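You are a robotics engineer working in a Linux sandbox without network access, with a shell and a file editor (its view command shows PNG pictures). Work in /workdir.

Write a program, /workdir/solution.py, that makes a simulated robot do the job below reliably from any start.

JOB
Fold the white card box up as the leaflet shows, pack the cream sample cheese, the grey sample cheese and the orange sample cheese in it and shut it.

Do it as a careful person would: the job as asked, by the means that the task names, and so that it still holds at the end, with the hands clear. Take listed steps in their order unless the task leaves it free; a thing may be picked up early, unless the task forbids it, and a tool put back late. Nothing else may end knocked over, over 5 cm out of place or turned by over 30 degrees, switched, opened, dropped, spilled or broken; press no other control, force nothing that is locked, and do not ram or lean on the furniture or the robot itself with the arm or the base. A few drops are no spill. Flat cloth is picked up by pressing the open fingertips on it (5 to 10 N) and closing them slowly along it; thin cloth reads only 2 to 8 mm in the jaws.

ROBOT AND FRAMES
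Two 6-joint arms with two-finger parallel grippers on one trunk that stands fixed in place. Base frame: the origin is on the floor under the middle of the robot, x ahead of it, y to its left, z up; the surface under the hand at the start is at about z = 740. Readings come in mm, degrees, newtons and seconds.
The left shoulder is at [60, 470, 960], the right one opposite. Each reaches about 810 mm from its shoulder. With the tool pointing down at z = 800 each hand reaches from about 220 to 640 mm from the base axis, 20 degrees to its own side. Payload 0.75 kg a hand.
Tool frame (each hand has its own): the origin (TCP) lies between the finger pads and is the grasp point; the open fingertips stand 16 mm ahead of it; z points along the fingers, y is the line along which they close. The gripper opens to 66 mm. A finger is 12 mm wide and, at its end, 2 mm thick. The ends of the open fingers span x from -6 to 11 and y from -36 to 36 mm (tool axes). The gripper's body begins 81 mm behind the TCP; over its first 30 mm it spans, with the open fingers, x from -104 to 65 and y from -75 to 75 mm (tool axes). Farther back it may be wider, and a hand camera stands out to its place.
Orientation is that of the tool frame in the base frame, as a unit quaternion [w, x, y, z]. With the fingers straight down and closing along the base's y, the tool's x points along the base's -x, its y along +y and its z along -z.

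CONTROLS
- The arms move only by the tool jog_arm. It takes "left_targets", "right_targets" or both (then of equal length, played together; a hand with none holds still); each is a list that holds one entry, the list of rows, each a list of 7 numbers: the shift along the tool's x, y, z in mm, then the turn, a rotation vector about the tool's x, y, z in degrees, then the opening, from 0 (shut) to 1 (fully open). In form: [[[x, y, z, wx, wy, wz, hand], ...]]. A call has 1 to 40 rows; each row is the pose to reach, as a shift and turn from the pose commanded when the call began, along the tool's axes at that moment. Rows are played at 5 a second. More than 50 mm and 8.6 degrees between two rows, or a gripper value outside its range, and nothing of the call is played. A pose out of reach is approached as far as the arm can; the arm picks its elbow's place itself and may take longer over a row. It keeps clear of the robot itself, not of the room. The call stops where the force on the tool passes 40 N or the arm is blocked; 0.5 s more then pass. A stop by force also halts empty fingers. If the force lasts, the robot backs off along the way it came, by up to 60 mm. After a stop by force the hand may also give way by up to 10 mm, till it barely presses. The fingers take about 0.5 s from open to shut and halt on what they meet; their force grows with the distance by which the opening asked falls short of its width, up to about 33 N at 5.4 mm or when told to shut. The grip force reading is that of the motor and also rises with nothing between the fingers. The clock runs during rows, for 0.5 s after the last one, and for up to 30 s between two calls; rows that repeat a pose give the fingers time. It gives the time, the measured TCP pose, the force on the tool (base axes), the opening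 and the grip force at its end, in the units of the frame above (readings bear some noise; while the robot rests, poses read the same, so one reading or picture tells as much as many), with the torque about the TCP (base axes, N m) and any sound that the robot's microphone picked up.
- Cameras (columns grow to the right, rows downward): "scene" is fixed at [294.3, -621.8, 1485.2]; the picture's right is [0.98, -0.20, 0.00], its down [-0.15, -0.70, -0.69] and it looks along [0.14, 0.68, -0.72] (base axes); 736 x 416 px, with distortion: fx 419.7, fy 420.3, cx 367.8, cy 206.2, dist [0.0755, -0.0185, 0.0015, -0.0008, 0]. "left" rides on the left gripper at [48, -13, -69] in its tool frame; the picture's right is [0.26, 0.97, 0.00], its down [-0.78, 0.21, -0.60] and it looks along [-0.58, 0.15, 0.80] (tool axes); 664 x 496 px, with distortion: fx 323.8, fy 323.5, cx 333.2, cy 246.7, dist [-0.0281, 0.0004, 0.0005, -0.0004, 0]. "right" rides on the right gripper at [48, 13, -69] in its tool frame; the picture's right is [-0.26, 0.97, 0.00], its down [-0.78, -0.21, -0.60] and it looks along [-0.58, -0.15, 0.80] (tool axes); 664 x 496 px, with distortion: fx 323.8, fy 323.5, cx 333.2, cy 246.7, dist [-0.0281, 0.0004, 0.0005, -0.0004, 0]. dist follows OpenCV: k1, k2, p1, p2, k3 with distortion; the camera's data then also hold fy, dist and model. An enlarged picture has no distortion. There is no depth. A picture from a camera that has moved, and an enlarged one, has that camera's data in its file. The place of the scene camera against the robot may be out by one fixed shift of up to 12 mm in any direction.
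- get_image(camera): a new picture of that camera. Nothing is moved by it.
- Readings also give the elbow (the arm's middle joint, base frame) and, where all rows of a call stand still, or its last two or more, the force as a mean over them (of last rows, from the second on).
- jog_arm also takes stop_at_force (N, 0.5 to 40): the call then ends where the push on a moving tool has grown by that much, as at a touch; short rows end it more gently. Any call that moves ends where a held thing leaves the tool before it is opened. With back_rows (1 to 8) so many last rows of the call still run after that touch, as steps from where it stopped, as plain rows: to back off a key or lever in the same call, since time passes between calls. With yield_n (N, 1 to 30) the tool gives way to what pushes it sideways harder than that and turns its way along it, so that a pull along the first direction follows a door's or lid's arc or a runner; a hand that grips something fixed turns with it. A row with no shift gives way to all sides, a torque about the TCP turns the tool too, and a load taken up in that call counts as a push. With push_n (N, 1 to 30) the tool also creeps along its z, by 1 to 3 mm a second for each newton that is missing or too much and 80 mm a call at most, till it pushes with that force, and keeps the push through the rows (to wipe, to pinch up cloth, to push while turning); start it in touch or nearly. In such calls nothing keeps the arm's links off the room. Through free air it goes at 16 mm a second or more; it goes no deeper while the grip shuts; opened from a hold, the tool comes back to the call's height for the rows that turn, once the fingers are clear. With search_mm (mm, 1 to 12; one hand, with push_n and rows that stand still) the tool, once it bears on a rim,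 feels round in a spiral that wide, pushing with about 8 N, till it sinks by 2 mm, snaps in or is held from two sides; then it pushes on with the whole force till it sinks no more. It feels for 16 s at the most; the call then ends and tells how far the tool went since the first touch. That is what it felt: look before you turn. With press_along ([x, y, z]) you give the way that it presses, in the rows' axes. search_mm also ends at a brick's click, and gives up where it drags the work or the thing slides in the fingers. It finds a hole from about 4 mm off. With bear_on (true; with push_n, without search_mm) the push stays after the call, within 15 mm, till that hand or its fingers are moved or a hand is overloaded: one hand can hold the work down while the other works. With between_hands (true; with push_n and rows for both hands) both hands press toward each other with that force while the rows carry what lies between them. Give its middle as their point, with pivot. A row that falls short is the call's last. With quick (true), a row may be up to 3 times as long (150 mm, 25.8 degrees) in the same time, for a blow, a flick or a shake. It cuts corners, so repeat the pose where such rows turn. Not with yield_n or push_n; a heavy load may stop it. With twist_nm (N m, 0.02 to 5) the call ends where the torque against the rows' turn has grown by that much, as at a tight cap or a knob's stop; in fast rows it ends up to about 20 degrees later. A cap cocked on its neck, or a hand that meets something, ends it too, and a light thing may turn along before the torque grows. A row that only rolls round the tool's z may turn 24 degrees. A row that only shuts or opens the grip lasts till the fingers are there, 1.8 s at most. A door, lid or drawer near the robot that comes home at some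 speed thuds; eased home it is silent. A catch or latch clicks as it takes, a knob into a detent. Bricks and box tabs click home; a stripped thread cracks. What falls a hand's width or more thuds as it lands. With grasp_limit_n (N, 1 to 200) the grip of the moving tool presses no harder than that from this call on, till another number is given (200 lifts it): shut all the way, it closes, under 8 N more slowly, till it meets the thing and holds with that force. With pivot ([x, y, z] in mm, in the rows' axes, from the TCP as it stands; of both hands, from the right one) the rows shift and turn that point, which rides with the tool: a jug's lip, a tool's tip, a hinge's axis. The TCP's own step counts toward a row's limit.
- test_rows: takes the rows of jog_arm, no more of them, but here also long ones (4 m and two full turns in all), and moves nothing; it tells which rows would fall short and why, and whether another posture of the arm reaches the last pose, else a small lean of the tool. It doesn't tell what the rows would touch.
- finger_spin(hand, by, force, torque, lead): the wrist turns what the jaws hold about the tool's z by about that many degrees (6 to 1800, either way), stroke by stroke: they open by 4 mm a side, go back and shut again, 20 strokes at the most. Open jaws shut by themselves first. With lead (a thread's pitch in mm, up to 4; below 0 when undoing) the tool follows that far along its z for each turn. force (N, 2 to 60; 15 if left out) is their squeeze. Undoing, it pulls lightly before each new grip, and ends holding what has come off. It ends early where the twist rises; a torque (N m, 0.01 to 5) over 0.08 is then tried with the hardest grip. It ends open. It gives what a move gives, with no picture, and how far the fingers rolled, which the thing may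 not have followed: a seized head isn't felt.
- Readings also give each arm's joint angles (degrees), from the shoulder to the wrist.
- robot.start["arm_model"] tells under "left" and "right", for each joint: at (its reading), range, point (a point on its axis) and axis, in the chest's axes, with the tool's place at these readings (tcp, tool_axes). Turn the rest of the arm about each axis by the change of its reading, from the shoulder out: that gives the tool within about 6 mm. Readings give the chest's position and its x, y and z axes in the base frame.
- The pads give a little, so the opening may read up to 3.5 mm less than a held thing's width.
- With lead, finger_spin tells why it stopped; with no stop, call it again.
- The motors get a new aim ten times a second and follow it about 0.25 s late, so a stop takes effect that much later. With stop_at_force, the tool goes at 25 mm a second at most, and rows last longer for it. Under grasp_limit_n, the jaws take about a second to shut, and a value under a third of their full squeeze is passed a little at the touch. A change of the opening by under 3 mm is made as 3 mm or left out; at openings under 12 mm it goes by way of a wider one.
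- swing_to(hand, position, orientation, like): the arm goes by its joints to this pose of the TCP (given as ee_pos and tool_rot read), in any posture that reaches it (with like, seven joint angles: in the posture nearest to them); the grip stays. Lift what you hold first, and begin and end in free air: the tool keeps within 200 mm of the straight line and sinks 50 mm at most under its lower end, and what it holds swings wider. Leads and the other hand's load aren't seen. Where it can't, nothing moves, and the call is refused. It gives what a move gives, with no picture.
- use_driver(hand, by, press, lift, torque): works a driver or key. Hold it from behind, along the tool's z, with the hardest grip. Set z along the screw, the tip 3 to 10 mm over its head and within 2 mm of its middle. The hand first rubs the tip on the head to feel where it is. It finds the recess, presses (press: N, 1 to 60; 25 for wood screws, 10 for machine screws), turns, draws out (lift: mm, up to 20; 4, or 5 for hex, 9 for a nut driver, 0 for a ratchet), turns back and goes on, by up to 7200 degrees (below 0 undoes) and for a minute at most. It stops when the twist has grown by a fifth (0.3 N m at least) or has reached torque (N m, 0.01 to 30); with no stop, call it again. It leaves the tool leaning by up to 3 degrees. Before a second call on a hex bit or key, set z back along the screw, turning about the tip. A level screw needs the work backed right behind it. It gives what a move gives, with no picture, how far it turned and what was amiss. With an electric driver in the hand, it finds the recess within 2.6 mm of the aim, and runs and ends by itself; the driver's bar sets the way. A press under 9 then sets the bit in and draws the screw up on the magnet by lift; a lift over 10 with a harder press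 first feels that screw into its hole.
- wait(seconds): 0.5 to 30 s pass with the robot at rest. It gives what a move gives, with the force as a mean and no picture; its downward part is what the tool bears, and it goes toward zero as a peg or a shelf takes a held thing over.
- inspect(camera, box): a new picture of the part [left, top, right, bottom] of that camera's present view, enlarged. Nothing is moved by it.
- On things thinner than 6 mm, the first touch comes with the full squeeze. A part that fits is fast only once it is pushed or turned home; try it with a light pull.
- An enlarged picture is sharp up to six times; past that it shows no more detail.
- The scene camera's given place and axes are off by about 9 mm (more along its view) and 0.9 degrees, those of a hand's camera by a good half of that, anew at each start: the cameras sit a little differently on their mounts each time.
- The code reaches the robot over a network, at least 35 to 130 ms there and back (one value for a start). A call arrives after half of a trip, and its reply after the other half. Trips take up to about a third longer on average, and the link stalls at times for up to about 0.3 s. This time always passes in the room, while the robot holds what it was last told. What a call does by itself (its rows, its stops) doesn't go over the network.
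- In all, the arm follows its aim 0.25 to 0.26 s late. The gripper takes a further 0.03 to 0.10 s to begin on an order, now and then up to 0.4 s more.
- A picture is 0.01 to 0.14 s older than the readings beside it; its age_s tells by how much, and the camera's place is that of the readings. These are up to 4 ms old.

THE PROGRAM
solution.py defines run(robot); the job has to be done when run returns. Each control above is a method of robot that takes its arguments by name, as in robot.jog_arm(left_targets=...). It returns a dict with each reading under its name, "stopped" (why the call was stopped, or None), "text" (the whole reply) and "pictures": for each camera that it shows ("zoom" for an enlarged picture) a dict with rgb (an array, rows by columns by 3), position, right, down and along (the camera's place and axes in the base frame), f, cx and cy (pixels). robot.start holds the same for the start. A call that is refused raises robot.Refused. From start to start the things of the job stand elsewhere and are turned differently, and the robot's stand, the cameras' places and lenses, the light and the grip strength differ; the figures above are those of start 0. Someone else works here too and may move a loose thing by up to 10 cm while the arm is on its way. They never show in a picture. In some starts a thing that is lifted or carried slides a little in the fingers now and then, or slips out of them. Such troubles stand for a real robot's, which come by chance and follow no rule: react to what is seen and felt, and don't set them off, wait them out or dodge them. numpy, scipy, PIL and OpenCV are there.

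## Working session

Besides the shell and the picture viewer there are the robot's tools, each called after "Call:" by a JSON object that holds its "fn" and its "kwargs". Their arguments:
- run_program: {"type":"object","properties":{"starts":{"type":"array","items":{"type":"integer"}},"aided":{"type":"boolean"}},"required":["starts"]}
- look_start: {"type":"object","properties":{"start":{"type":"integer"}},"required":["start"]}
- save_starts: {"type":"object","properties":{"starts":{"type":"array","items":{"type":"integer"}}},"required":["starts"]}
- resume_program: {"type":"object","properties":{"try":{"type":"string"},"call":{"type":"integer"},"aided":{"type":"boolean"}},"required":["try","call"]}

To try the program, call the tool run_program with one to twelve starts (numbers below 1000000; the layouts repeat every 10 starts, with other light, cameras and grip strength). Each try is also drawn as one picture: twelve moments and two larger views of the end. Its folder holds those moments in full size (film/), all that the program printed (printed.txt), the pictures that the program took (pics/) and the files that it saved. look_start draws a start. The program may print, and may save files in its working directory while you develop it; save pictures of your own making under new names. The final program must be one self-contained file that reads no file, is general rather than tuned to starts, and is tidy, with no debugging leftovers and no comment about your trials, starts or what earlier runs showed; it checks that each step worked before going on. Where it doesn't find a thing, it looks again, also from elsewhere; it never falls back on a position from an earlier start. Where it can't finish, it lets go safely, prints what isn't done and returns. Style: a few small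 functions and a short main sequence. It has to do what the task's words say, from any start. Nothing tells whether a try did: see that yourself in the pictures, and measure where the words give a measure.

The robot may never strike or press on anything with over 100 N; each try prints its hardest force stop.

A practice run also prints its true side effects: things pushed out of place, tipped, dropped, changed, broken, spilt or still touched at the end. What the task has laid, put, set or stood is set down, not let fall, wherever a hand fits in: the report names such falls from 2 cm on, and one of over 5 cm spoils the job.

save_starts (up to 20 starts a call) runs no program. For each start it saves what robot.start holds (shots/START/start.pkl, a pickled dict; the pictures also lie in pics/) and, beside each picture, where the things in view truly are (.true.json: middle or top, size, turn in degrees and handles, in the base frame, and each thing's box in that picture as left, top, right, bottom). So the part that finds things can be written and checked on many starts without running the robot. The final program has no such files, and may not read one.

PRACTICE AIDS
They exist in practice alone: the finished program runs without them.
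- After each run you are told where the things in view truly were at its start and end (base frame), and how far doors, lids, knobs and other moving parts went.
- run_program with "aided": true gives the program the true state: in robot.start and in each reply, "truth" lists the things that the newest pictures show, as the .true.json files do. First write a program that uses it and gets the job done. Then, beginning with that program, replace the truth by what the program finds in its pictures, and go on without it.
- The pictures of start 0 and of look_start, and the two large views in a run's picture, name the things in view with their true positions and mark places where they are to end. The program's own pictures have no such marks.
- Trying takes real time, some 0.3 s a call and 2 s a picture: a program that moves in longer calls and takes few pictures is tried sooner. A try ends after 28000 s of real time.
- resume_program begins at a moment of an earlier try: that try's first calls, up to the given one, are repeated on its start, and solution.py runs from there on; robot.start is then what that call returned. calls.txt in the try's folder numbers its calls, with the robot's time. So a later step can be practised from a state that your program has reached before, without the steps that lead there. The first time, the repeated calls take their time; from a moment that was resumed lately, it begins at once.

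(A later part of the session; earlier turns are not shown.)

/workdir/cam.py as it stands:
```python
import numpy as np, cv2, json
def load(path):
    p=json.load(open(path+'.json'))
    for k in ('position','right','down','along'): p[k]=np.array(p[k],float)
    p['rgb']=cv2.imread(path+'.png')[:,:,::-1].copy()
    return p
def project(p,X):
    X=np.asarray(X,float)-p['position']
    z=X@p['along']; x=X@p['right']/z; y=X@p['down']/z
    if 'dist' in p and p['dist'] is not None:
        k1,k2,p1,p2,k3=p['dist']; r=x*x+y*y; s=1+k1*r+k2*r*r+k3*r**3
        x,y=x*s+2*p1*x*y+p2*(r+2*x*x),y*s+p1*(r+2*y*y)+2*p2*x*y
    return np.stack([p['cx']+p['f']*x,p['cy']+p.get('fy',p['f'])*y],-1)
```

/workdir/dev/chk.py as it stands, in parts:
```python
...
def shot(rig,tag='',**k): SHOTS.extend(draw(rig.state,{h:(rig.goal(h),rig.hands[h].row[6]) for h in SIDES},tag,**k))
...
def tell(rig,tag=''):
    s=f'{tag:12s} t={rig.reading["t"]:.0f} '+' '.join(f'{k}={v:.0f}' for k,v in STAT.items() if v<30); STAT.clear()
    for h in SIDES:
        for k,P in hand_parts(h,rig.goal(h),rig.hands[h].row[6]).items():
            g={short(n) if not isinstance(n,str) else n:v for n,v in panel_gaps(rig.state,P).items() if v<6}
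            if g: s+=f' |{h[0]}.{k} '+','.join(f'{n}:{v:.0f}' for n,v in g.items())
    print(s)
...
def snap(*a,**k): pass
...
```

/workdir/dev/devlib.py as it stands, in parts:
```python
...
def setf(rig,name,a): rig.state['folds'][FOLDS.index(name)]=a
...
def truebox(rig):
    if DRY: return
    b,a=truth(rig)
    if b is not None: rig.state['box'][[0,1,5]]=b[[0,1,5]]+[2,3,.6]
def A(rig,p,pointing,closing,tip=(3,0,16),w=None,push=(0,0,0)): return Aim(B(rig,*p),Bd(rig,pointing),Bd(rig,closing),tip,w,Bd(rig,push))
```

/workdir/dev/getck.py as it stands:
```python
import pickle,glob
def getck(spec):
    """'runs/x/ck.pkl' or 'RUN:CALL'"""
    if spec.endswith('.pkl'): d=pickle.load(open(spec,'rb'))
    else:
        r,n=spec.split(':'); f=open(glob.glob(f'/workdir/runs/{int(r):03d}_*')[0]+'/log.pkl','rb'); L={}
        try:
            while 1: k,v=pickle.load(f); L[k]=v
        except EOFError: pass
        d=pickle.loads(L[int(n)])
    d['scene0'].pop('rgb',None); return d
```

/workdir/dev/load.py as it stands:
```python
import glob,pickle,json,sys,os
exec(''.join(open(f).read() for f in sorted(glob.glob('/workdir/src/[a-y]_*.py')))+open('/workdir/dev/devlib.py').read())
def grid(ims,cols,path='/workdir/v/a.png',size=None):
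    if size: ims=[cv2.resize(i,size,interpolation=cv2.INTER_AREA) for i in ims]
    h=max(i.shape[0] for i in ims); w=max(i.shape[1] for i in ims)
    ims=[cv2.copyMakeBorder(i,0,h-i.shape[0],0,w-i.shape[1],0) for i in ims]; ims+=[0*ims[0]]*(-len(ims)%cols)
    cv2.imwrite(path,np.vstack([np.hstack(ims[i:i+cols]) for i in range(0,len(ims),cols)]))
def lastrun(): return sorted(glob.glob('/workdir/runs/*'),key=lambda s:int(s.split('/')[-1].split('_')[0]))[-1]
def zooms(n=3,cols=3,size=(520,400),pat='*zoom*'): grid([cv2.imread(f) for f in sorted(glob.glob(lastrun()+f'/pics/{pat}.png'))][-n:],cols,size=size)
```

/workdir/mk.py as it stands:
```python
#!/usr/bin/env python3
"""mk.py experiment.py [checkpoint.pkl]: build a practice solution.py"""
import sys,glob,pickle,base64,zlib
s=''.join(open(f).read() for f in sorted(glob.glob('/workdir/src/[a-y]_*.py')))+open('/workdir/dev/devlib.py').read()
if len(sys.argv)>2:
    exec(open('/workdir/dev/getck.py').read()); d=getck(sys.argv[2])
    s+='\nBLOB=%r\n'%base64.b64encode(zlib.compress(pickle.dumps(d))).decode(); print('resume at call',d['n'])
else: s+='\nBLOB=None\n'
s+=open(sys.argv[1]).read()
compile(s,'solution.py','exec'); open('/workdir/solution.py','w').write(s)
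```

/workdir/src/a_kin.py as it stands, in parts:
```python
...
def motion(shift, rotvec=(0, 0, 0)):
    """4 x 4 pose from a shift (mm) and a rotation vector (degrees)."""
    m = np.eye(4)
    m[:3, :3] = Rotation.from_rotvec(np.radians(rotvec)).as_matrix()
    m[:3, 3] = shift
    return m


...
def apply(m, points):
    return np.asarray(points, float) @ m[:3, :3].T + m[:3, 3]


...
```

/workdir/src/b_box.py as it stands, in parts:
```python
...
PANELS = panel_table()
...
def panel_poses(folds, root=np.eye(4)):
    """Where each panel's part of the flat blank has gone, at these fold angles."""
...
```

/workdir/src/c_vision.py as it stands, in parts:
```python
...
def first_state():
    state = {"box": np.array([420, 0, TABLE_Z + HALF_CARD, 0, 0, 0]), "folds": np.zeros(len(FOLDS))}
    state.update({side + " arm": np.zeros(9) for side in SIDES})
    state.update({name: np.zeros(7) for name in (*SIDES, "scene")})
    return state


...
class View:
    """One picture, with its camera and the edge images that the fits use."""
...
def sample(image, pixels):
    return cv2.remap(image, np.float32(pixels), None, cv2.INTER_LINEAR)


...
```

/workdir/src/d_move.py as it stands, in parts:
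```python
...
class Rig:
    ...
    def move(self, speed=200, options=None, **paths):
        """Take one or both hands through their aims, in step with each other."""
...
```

Call:
{"fn": "resume_program", "kwargs": {"try": "020_start0", "call": 74, "aided": true}}

```text
start 0: the program ran to its end; ended at 170 s after 13 calls; force stops 0; side effects: sample pack is still touched; picture: runs/021_start0/film.png
truly, at the start (base frame, mm): white card box middle [449.0, 17.0, 741.0], turned 172.0 degrees; cream sample cheese middle [337.0, 265.0, 759.0], turned 144.0 degrees; white card box inside top [448.0, 15.0, 743.0], turned 172.0 degrees; grey sample cheese middle [674.0, 209.0, 758.0], turned 148.0 degrees; orange sample cheese middle [491.0, 255.0, 757.0], turned -140.0 degrees; white card box right back ear middle [334.0, -74.0, 741.0], turned to 0.0 degrees (shut 90.0, open 0.0); white card box back wall middle [434.0, -89.0, 741.0], turned to -0.0 degrees (shut 90.0, open 0.0); white card box right side middle [348.0, 31.0, 741.0], turned to -0.0 degrees (shut 90.0, open 0.0); white card box right lid wing middle [330.0, -179.0, 741.0], turned to 0.0 degrees (shut 90.0, open 0.0); white card box lid middle [420.0, -189.0, 741.0], turned to 0.0 degrees (shut 90.0, open 0.0); white card box left back ear middle [534.0, -102.0, 741.0], turned to 0.0 degrees (shut 90.0, open 0.0); white card box inner wall middle [471.0, 177.0, 741.0], turned to 0.0 degrees (shut 90.0, open 0.0); white card box right front ear middle [363.0, 137.0, 741.0], turned to -0.0 degrees (shut 90.0, open 0.0); white card box left lid wing middle [510.0, -204.0, 741.0], turned to 0.0 degrees (shut 90.0, open 0.0); white card box wall top middle [467.0, 149.0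, 741.0], turned to -0.0 degrees (shut 90.0, open 0.0); white card box left side middle [549.0, 3.0, 741.0], turned to -0.0 degrees (shut 90.0, open 0.0)
truly, at the end (base frame, mm): white card box middle [422.0, -22.0, 741.0], turned 170.0 degrees; cream sample cheese middle [337.0, 265.0, 759.0], turned 144.0 degrees; white card box inside top [421.0, -24.0, 743.0], turned 170.0 degrees; grey sample cheese middle [674.0, 209.0, 758.0], turned 148.0 degrees; orange sample cheese middle [491.0, 255.0, 757.0], turned -140.0 degrees; white card box right side middle [333.0, -6.0, 762.0], turned to 56.9 degrees (shut 90.0, open 0.0); white card box back wall middle [403.0, -127.0, 741.0], turned to 0.0 degrees (shut 90.0, open 0.0); white card box right front ear middle [351.0, 100.0, 762.0], turned to -1.1 degrees (shut 90.0, open 0.0); white card box right back ear middle [315.0, -111.0, 762.0], turned to -1.2 degrees (shut 90.0, open 0.0); white card box left side middle [521.0, -39.0, 742.0], turned to 0.3 degrees (shut 90.0, open 0.0); white card box front wall middle [440.0, 83.0, 742.0], turned to 0.2 degrees (shut 90.0, open 0.0); white card box wall top middle [445.0, 110.0, 742.0], turned to -0.0 degrees (shut 90.0, open 0.0); white card box left back ear middle [503.0, -143.0, 742.0], turned to 0.2 degrees (shut 90.0, open 0.0); white card box inner wall middle [449.0, 137.0, 742.0], turned to -0.0 degrees (shut 90.0, open 0.0); white card box lid middle [386.0, -226.0, 741.0], turned to -0.0 degrees (shut 90.0, open 0.0); white card box left front ear middle [540.0, 67.0, 742.0], turned to 0.3 degrees (shut 90.0, open 0.0)
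truly, parts that move: white card box right back ear turns from 90 (shut) to 0 (open) degrees: 0 at the start, -2.2 to 0 on the way, -1.2 at the end; white card box back wall turns from 90 (shut) to 0 (open) degrees: -0 at the start, -0 to 0.2 on the way, 0 at the end; white card box right side turns from 90 (shut) to 0 (open) degrees: -0 at the start, -0 to 135.5 on the way, 56.9 at the end; white card box right lid wing turns from 90 (shut) to 0 (open) degrees: 0 at the start, 0 to 0 on the way, 0 at the end; white card box lid turns from 90 (shut) to 0 (open) degrees: 0 at the start, -0.2 to 0 on the way, -0 at the end; white card box left back ear turns from 90 (shut) to 0 (open) degrees: 0 at the start, 0 to 0.2 on the way, 0.2 at the end; white card box inner wall turns from 90 (shut) to 0 (open) degrees: 0 at the start, 0 to 0 on the way, -0 at the end; white card box right front ear turns from 90 (shut) to 0 (open) degrees: -0 at the start, -2.2 to -0 on the way, -1.1 at the end
[75] fold 135 t=127 box [411 -20 741   0  -7] s-=131 fe-=-1 be-=-1 |l e[ 7 -1  8] F[-9  9  4] w16 |r e[4 2 4] F[ 0  1 -1] w1
[76] wait t=153 box [421 -21 741   0  -9] s-=124 fe-=-1 be-=-1 |l e[13  0  9] F[-2  0  4] w16 |r e[4 2 4] F[1 0 1] w1
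[77] back t=155 box [422 -22 741   0 -10] s-=73 fe-=-1 be-=-1 |l e[ 3 -4 13] F[  6 -11  -5] w16 |r e[4 2 4] F[0 0 1] w1
[79] fold 150 t=157 box [422 -22 741   0 -10] fe-=-1 s-=73 be-=-1 |l e[26 22 -3] F[-8  9  4] w16 |r e[4 2 4] F[1 1 0] w1
[80] back t=159 box [422 -22 741   0 -10] s-=73 fe-=-1 be-=-1 |l e[ 3 -4 12] F[  6 -11  -6] w16 |r e[4 2 4] F[1 0 1] w1
[84] open 45 t=165 box [422 -22 741   0 -10] s-=61 fe-=-1 be-=-1 |l e[ 4 -4 13] F[  8 -11  -5] w16 |r e[4 2 4] F[1 0 0] w1
[85] back t=166 box [422 -22 741   0 -10] s-=60 fe-=-1 be-=-1 |l e[ 2 -5 11] F[-7 10  2] w16 |r e[4 2 4] F[0 0 0] w1
[86] open 20 t=168 box [422 -22 741   0 -10] s-=44 fe-=-1 be-=-1 |l e[ 7 -6 15] F[ 2 -2  5] w16 |r e[4 2 4] F[0 0 1] w1
[87] back t=170 box [422 -22 741   0 -10] s-=57 fe-=-1 be-=-1 |l e[ 1 -3 10] F[-7 10  2] w16 |r e[4 2 4] F[0 1 1] w1
```

```bash
cd /workdir; cat > dev/e11.py <<'EOF'
def main(rig):
    S=('side',-1); E=('front ear',-1); truebox(rig); setf(rig,S,72)
    def push(e,r=42,L=0,hh=34,off=4):
        setf(rig,E,e); m=panel_poses(rig.state['folds'])[E]
        return A(rig,apply(m,(-76.5-hh,78.4+r,-off)),(.0,-.25,-.95),(1,0,0),tip=(3,0,16),w=8,push=L*m[:3,2])
    rig.move(left=[push(0,hh=110,off=15),push(0,off=15)]); tell(rig,'pre')
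    for top,L in ((90,1),(130,2),(175,5)):
        rig.move(speed=80,left=[push(e,L=L*e/top) for e in np.arange(top-75,top+1,15)]); tell(rig,f'fold {top}')
        if top==175: shot(rig); snap(rig,90,(-50,60,20))
        rig.move(speed=100,left=[push(e,off=10) for e in np.arange(top,top-91,-15)]); tell(rig,'back')
EOF
dev/chk.py dev/e11.py runs/019_start0/ck_a.pkl | cut -c1-100|grep -v '^  '|tail -15; ./mk.py dev/e11.py runs/019_start0/ck_a.pkl
```

```text
pre          t=125  |l.f+ fe-:-1 |r.f+ floor:-1 |r.f- floor:-1
fold 90      t=127  |l.f+ fe-:-1 |l.f- fe-:-1 |r.f+ floor:-1 |r.f- floor:-1
back         t=129  |l.f+ fe-:-1 |r.f+ floor:-1 |r.f- floor:-1
fold 130     t=131  |l.f+ fe-:1 |l.f- fe-:-1 |r.f+ floor:-1 |r.f- floor:-1
back         t=133  |l.f+ fe-:-1 |l.f- fe-:5 |r.f+ floor:-1 |r.f- floor:-1
fold 175     t=136 hh=29 |l.f- s-:-1,fe-:-1 |r.f+ floor:-1 |r.f- floor:-1
back         t=138 hh=30 |l.f+ fe-:1 |l.f- fe-:2 |r.f+ floor:-1 |r.f- floor:-1
resume at call 73
```

```bash
cd /workdir; sed -i 's/push(0,hh=110,off=15),push(0,off=15)/push(0,hh=110,off=15),push(0,hh=60,off=28),push(0,off=25)/; s/push(e,off=10)/push(e,off=20)/' dev/e11.py; ./mk.py dev/e11.py runs/019_start0/ck_a.pkl
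```

```text
resume at call 73
```

Call:
{"fn": "resume_program", "kwargs": {"try": "019_start0", "call": 73, "aided": true}}

```text
start 0: the program ran to its end; ended at 139 s after 8 calls; force stops 0; side effects: sample pack is still touched; picture: runs/022_start0/film.png
truly, at the start (base frame, mm): white card box middle [449.0, 17.0, 741.0], turned 172.0 degrees; cream sample cheese middle [337.0, 265.0, 759.0], turned 144.0 degrees; white card box inside top [448.0, 15.0, 743.0], turned 172.0 degrees; grey sample cheese middle [674.0, 209.0, 758.0], turned 148.0 degrees; orange sample cheese middle [491.0, 255.0, 757.0], turned -140.0 degrees; white card box right back ear middle [334.0, -74.0, 741.0], turned to 0.0 degrees (shut 90.0, open 0.0); white card box back wall middle [434.0, -89.0, 741.0], turned to -0.0 degrees (shut 90.0, open 0.0); white card box right side middle [348.0, 31.0, 741.0], turned to -0.0 degrees (shut 90.0, open 0.0); white card box right lid wing middle [330.0, -179.0, 741.0], turned to 0.0 degrees (shut 90.0, open 0.0); white card box lid middle [420.0, -189.0, 741.0], turned to 0.0 degrees (shut 90.0, open 0.0); white card box left back ear middle [534.0, -102.0, 741.0], turned to 0.0 degrees (shut 90.0, open 0.0); white card box inner wall middle [471.0, 177.0, 741.0], turned to 0.0 degrees (shut 90.0, open 0.0); white card box right front ear middle [363.0, 137.0, 741.0], turned to -0.0 degrees (shut 90.0, open 0.0); white card box left lid wing middle [510.0, -204.0, 741.0], turned to 0.0 degrees (shut 90.0, open 0.0); white card box wall top middle [467.0, 149.0, 741.0], turned to -0.0 degrees (shut 90.0, open 0.0); white card box left side middle [549.0, 3.0, 741.0], turned to -0.0 degrees (shut 90.0,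 open 0.0)
truly, at the end (base frame, mm): white card box middle [408.0, -19.0, 741.0], turned 174.0 degrees; cream sample cheese middle [337.0, 265.0, 759.0], turned 144.0 degrees; white card box inside top [408.0, -21.0, 743.0], turned 174.0 degrees; grey sample cheese middle [674.0, 209.0, 758.0], turned 148.0 degrees; orange sample cheese middle [491.0, 255.0, 757.0], turned -140.0 degrees; white card box right front ear middle [348.0, 65.0, 779.0], turned to 90.7 degrees (shut 90.0, open 0.0); white card box front wall middle [419.0, 86.0, 742.0], turned to 0.4 degrees (shut 90.0, open 0.0); white card box back wall middle [397.0, -125.0, 742.0], turned to 0.2 degrees (shut 90.0, open 0.0); white card box wall top middle [421.0, 114.0, 742.0], turned to -0.0 degrees (shut 90.0, open 0.0); white card box right side middle [317.0, -10.0, 761.0], turned to 53.1 degrees (shut 90.0, open 0.0); white card box inner wall middle [424.0, 141.0, 742.0], turned to -0.0 degrees (shut 90.0, open 0.0); white card box right back ear middle [306.0, -115.0, 761.0], turned to -1.0 degrees (shut 90.0, open 0.0); white card box left side middle [508.0, -30.0, 742.0], turned to 0.3 degrees (shut 90.0, open 0.0); white card box left back ear middle [498.0, -135.0, 742.0], turned to 0.2 degrees (shut 90.0, open 0.0); white card box left front ear middle [519.0, 77.0, 742.0], turned to 0.2 degrees (shut 90.0, open 0.0); white card box lid middle [387.0, -226.0, 742.0], turned to -0.2 degrees (shut 90.0, open 0.0)
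truly, parts that move: white card box right back ear turns from 90 (shut) to 0 (open) degrees: 0 at the start, -1 to 0 on the way, -1 at the end; white card box back wall turns from 90 (shut) to 0 (open) degrees: -0 at the start, -0 to 0.2 on the way, 0.2 at the end; white card box right side turns from 90 (shut) to 0 (open) degrees: -0 at the start, -0 to 74.5 on the way, 53.1 at the end; white card box right lid wing turns from 90 (shut) to 0 (open) degrees: 0 at the start, 0 to 0 on the way, 0 at the end; white card box lid turns from 90 (shut) to 0 (open) degrees: 0 at the start, -0.2 to 0 on the way, -0.2 at the end; white card box left back ear turns from 90 (shut) to 0 (open) degrees: 0 at the start, 0 to 0.2 on the way, 0.2 at the end; white card box inner wall turns from 90 (shut) to 0 (open) degrees: 0 at the start, 0 to 0 on the way, -0 at the end; white card box right front ear turns from 90 (shut) to 0 (open) degrees: -0 at the start, -0.9 to 172 on the way, 90.7 at the end
[74] pre t=126 box [408 -20 741   0  -6] fe-=-1 s-=69 be-=-1 |l e[0 0 0] F[-6  6  3] w8 |r e[3 1 2] F[-4 -4 22] w0
[75] fold 90 t=128 box [408 -19 741   0  -6] fe-=96 s-=74 be-=-1 |l e[-1  1 -2] F[-8 11  2] w8 |r e[3 1 2] F[-4 -4 22] w0
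[76] back t=130 box [408 -19 741   0  -6] fe-=47 s-=69 be-=-1 |l e[1 0 2] F[ 8 -8 -5] w8 |r e[3 1 2] F[-5 -6 22] w0
[77] fold 130 t=132 box [408 -19 741   0  -6] fe-=145 s-=63 be-=-1 |l e[-7 -4 -1] F[-7 11  3] w8 |r e[3 1 2] F[-3 -5 22] w0
[78] back t=134 box [408 -19 741   0  -6] fe-=48 s-=52 be-=-1 |l e[8 2 6] F[ 9 -4 -1] w9 |r e[3 1 2] F[-4 -6 22] w0
[79] fold 175 t=137 box [408 -19 741   0  -6] fe-=172 s-=33 be-=-1 |l e[-17  -4  -6] F[ 5 -6  0] w8 |r e[3 1 2] F[-3 -4 23] w0
[81] back t=139 box [408 -19 741   0  -6] fe-=91 s-=53 be-=-1 |l e[ 0 -1  0] F[  8 -11  -5] w8 |r e[3 1 2] F[-2 -4 22] w0
```

```bash
cd /workdir; python3 - <<'EOF'
import json,glob
for s in range(10):
    seen={}
    for f in glob.glob(f'shots/{s}/**/*.true.json',recursive=True):
        d=json.load(open(f)); d=d if isinstance(d,list) else d.get('things',d)
        for t in d: seen[t['name']]=t
    print(s,[(k.split()[0],[round(x) for x in v['centre'][:2]],[round(x) for x in v.get('size',[])]) for k,v in seen.items() if 'cheese' in k and 'goal' not in k],[k for k in seen if 'box' not in k and 'cheese' not in k])
EOF
python3 -c "
exec(open('dev/load.py').read())
import cam
ims=[]
for s in range(10):
    f=glob.glob(f'shots/{s}/start.pkl')[0]; st=pickle.load(open(f,'rb')); v=View('scene',st['pictures']['scene'])
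    g=np.stack(np.meshgrid(np.arange(400,-450,-2.5),np.arange(800,150,-2.5),[740]),-1)[:,:,0][...,[1,0,2]]
    im=sample(v.rgb,v.project(first_state(),g))[...,::-1].astype(np.uint8).copy()
    m=motion((408,-50,741))
    for n,p in PANELS.items():
        o=apply(m,np.c_[np.array(p[3]),np.zeros(len(p[3]))]); cv2.polylines(im,[np.int32(np.c_[(400-o[:,1])/2.5,(800-o[:,0])/2.5])],True,(0,0,255))
    cv2.putText(im,str(s),(5,20),0,.7,(0,255,255),2); ims.append(im)
grid(ims,4)"
```

```text
0 [('cream', [337, 265], [52, 52, 38]), ('grey', [674, 209], [52, 52, 36]), ('orange', [491, 255], [52, 52, 34])] []
1 [('cream', [346, 221], [52, 52, 38]), ('grey', [591, 218], [52, 52, 36]), ('orange', [614, 326], [52, 52, 34])] []
2 [('cream', [352, 282], [52, 52, 38]), ('grey', [445, 251], [52, 52, 36]), ('orange', [605, 263], [52, 52, 34])] []
3 [('cream', [584, 215], [52, 52, 38]), ('grey', [468, 230], [52, 52, 36]), ('orange', [588, 322], [52, 52, 34])] []
4 [('cream', [622, 210], [52, 52, 38]), ('grey', [498, 277], [52, 52, 36]), ('orange', [295, 308], [52, 52, 34])] []
5 [('cream', [390, 253], [52, 52, 38]), ('grey', [682, 186], [52, 52, 36]), ('orange', [561, 280], [52, 52, 34])] []
6 [('cream', [378, 280], [52, 52, 38]), ('grey', [663, 274], [52, 52, 36]), ('orange', [462, 252], [52, 52, 34])] []
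7 [('cream', [505, 284], [52, 52, 38]), ('grey', [418, 259], [52, 52, 36]), ('orange', [584, 308], [52, 52, 34])] []
8 [('cream', [378, 218], [52, 52, 38]), ('grey', [610, 309], [52, 52, 36]), ('orange', [464, 221], [52, 52, 34])] []
9 [('cream', [492, 331], [52, 52, 38]), ('grey', [405, 250], [52, 52, 36]), ('orange', [536, 220], [52, 52, 34])] []
```

View /workdir/v/a.png

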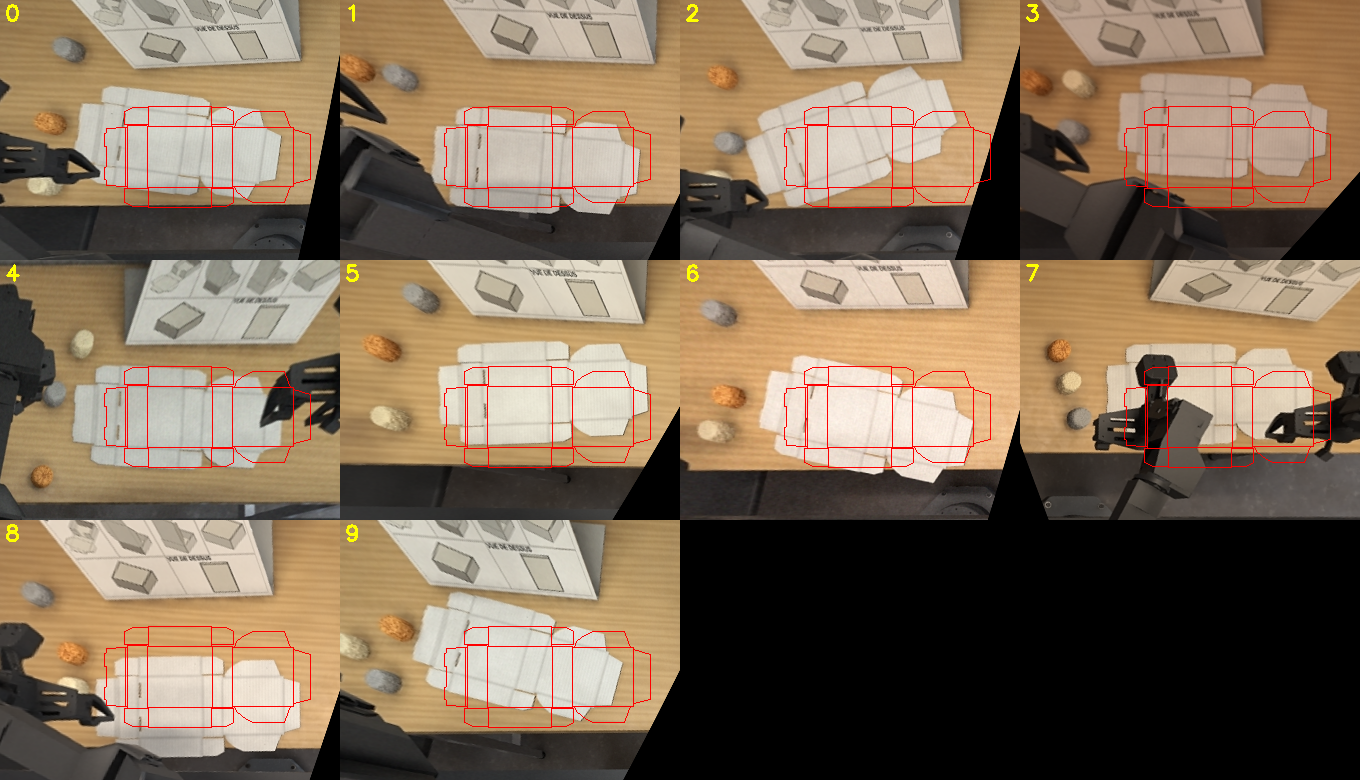

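```bash
cd /workdir && ls && wc -l src/* dev/*.py mk.py && cat src/a_kin.py src/b_box.py
```

```text
cam.py
dev
mk.py
pics
runs
shots
solution.py
src
start0
v
   82 src/a_kin.py
  106 src/b_box.py
  165 src/c_vision.py
  165 src/d_move.py
   65 src/e_calib.py
   30 dev/body.py
   92 dev/chk.py
   73 dev/devlib.py
   18 dev/e1.py
   18 dev/e10.py
   10 dev/e11.py
   32 dev/e2.py
    7 dev/e3.py
   18 dev/e4.py
   57 dev/e5.py
   20 dev/e6.py
   23 dev/e7.py
   12 dev/e8.py
   33 dev/e9.py
   11 dev/getck.py
   27 dev/kin.py
   52 dev/lib0.py
    9 dev/load.py
   26 dev/outline_fit.py
   14 dev/t1.py
   10 dev/t2.py
   48 dev/t3.py
   40 dev/t4.py
   29 dev/t5.py
    9 dev/t6.py
   10 dev/t7.py
    7 dev/t8.py
    9 dev/t9.py
   56 dev/vis0.py
   10 mk.py
 1393 total
"""Fold a pizza-style card box from its flat blank, pack three cheeses in it and shut it."""
import cv2
import numpy as np
from scipy.spatial.transform import Rotation

X, Y, Z = np.eye(3)
SIDES = ("left", "right")


class Failed(Exception):
    """A step could not be done."""


# ---------------------------------------------------------------- poses and arm kinematics

def unit(v):
    return np.asarray(v, float) / np.linalg.norm(v)


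def turn(axis, degrees, about=(0, 0, 0)):
    """4 x 4 turn about an axis through a point."""
    m = np.eye(4)
    k = np.array([[0, -axis[2], axis[1]], [axis[2], 0, -axis[0]], [-axis[1], axis[0], 0]])
    a = np.radians(degrees)
    m[:3, :3] += np.sin(a) * k + (1 - np.cos(a)) * k @ k
    m[:3, 3] = about - m[:3, :3] @ about
    return m


def motion(shift, rotvec=(0, 0, 0)):
    """4 x 4 pose from a shift (mm) and a rotation vector (degrees)."""
    m = np.eye(4)
    m[:3, :3] = Rotation.from_rotvec(np.radians(rotvec)).as_matrix()
    m[:3, 3] = shift
    return m


def shift_and_turn(m):
    return np.r_[m[:3, 3], np.degrees(Rotation.from_matrix(m[:3, :3]).as_rotvec())]


def apply(m, points):
    return np.asarray(points, float) @ m[:3, :3].T + m[:3, 3]


SHOULDER = {"left": np.array([60., 470, 960]), "right": np.array([60., -470, 960])}
JOINT_SIGN = {"left": np.array([-1, 1, 1, -1, 1, -1]), "right": np.ones(6)}
UPPER_ARM, FOREARM, HAND = np.array([60., 0, 300]), 300.0, 199.7


def forward(side, q):
    """Tool pose at six joint angles."""
    q = q * JOINT_SIGN[side]
    return (motion(SHOULDER[side]) @ turn(Z, q[0]) @ turn(Y, q[1]) @ motion(UPPER_ARM)
            @ turn(Y, q[2] - 90) @ motion(FOREARM * X) @ turn(X, q[3]) @ turn(Y, q[4]) @ turn(X, q[5])
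            @ motion(HAND * X) @ turn(Y, 90))


def inverse(side, pose):
    """Joint angles for a tool pose (elbow up, wrist bent down); None if it is out of reach."""
    w = pose[:3, 3] - HAND * pose[:3, 2] - SHOULDER[side]
    flat, span, upper = np.hypot(w[0], w[1]), np.linalg.norm(w), np.linalg.norm(UPPER_ARM)
    if span > upper + FOREARM - 3:
        return None
    rise = np.arctan2(w[2], flat) + np.arccos((upper ** 2 + span ** 2 - FOREARM ** 2) / (2 * upper * span))
    dip = np.degrees(np.arctan2(upper * np.sin(rise) - w[2], flat - upper * np.cos(rise)))
    heading = np.degrees(np.arctan2(w[1], w[0]))
    shoulder = np.degrees(np.arctan2(UPPER_ARM[2], UPPER_ARM[0]) - rise)
    wrist = (turn(Z, heading) @ turn(Y, dip)).T[:3, :3] @ (pose @ turn(Y, -90))[:3, :3]
    q = np.r_[heading, shoulder, dip - shoulder + 90, Rotation.from_matrix(wrist).as_euler("XYX", degrees=True)]
    return q * JOINT_SIGN[side] if q[1] < 67 and q[4] < 123 and max(abs(q[3]), abs(q[5])) < 171 else None



def jacobian(side, q, tip=(0, 0, 0)):
    """Shift (mm) of a point of the tool and turn (radians) per radian of each joint, in base axes."""
    now, columns = forward(side, q), []
    for step in np.eye(6) * 0.01:
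        then = forward(side, q + step)
        spin = Rotation.from_matrix(then[:3, :3] @ now[:3, :3].T).as_rotvec()
        columns.append(np.r_[apply(then, tip) - apply(now, tip), spin] / np.radians(0.01))
    return np.array(columns).T

# ---------------------------------------------------------------- the box as hinged panels
# Box frame: origin in the middle of the floor panel, y toward the double front wall, z up.

def both_halves(half):
    return half + [(-x, y) for x, y in half[::-1]]


def panel_table():
    """name: (parent, point on the crease, axis that folds it inward, outline on the flat blank)."""
    table = {
        "floor": (None, None, None, both_halves([(76.5, 81.5), (76.5, -81.5)])),
        "front": ("floor", (0, 81.5, 0), X, both_halves([(78, 130.5), (78, 86.6), (76.5, 81.5)])),
        "rim": ("front", (0, 130.5, 0), X, both_halves([(74, 137.5), (74, 130.5)])),
        "inner": ("rim", (0, 137.5, 0), X, both_halves([(24.6, 184.6), (26.4, 187.6), (57.5, 187.6), (60, 184.6),
                                                        (70.7, 184.6), (74.3, 137.5)])),
        "back": ("floor", (0, -81.5, 0), -X, both_halves([(77, -81.5), (77, -130.5)])),
        "lid": ("back", (0, -130.5, 0), -X, both_halves([(73.2, -130.5), (73.2, -283.5)])),
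        "flap": ("lid", (0, -283.5, 0), -X, both_halves([(67.7, -283.5), (56.1, -325.2)])),
    }
    for s in (1, -1):
        for name, parent, crease, axis, outline in (
            ("side", "floor", (76.5, 0), -s * Y, [(76.5, 78.4), (126, 78.4), (126, -78.4), (76.5, -78.4)]),
            ("front ear", ("side", s), (0, 78.4), X,
             [(79.7, 78.4), (79.7, 138.5), (113.4, 138.5), (124, 118.4), (124, 78.4)]),
            ("back ear", ("side", s), (0, -78.4), -X,
             [(79.7, -78.4), (124, -78.4), (124, -114.4), (113.9, -134.7), (79.7, -134.7)]),
            ("wing", "lid", (71.7, 0), -s * Y, [(73.2, -136.9), (81, -138.4), (89.9, -144.2), (97.3, -153.3),
                                                (105.9, -166.8), (113.7, -182), (113.7, -261.4), (73.2, -277.4)]),
        ):
            table[name, s] = (parent, (s * crease[0], crease[1], 0), axis, [(s * x, y) for x, y in outline[::s]])
    return table


PANELS = panel_table()
FOLDS = list(PANELS)[1:]
HALF_CARD = 1.5
SLOTS = [[(a, 77.3), (a, 73.1), (b, 73.1), (b, 77.3)] for a, b in ((23.9, 60.8), (-60.8, -23.9))]


def box_pose(state):
    x, y, z, tip_x, tip_y, yaw = state["box"]
    return motion((x, y, z)) @ turn(Z, yaw) @ turn(X, tip_x) @ turn(Y, tip_y)


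def panel_poses(folds, root=np.eye(4)):
    """Where each panel's part of the flat blank has gone, at these fold angles."""
    poses = {"floor": root}
    for name, angle in zip(FOLDS, folds):
        parent, point, axis, _ = PANELS[name]
        poses[name] = poses[parent] @ turn(axis, angle, point)
    return poses


def outline_samples(step=4):
    """Points along all panel borders: place, outward normal, panel, and the panel across a crease (or -1)."""
    names, found = list(PANELS), []
    outlines = [(i, PANELS[name][3]) for i, name in enumerate(names)] + [(0, slot) for slot in SLOTS]
    for i, outline in outlines:
        for a, b in zip(np.array(outline), np.roll(outline, -1, 0)):
            length = np.linalg.norm(b - a)
            normal = np.array([a[1] - b[1], b[0] - a[0]]) / length
            count = int(length / step) if length > 6 else 0
            for t in (np.arange(count) + 0.5) / max(count, 1):
                p = a + t * (b - a)
                across = [j for j, name in enumerate(names) if j != i and cv2.pointPolygonTest(
                    np.float32(PANELS[name][3]), tuple(p + 0.5 * normal), False) > 0]
                found.append((*p, 0, *normal, 0, i, across[0] if across else -1))
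    found = np.array(found)
    return found[:, :3], found[:, 3:6], found[:, 6].astype(int), found[:, 7].astype(int)


EDGE_POINT, EDGE_NORMAL, EDGE_PANEL, EDGE_ACROSS = outline_samples()


def on_panels(state, points, panels):
    """Base-frame places of points given on the flat blank."""
    poses = np.array(list(panel_poses(state["folds"], box_pose(state)).values()))[panels]
    return np.einsum("nij,nj->ni", poses[:, :3, :3], points) + poses[:, :3, 3]


def visible_edges(state, eye):
    """Border points that stand out as seen from eye: flat places, outward normals and panels."""
    poses = panel_poses(state["folds"], box_pose(state))
    eyes = np.array([apply(np.linalg.inv(m), eye) for m in poses.values()])
    facing = np.sign(eyes[:, 2])
    points = EDGE_POINT + np.outer(facing[EDGE_PANEL], HALF_CARD * Z)
    crease = EDGE_ACROSS >= 0
    points[crease] += EDGE_NORMAL[crease] * HALF_CARD * 0.7
    sight = unit_rows(eyes[EDGE_PANEL] - points)
    keep = (abs(sight[:, 2]) > 0.15) & (~crease | (facing[EDGE_PANEL] < 0) & (facing[EDGE_ACROSS] > 0))
    world = on_panels(state, points, EDGE_PANEL)
    for i, (name, m) in enumerate(poses.items()):
        local = apply(np.linalg.inv(m), world)
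        behind = (local[:, 2] * facing[i] < 0) & (EDGE_PANEL != i) & (EDGE_ACROSS != i)
        hit = local + (eyes[i] - local) * (local[:, 2] / (local[:, 2] - eyes[i, 2]))[:, None]
        hull = cv2.convexHull(np.float32(PANELS[name][3]))[:, 0]
        for a, b in zip(hull, np.roll(hull, -1, 0)):
            behind &= (hit[:, :2] - a) @ unit([b[1] - a[1], a[0] - b[0]]) < 2
        keep &= ~behind
    return points[keep], EDGE_NORMAL[keep], EDGE_PANEL[keep]


def unit_rows(v):
    return v / (np.linalg.norm(v, axis=-1, keepdims=True) + 1e-9)
```

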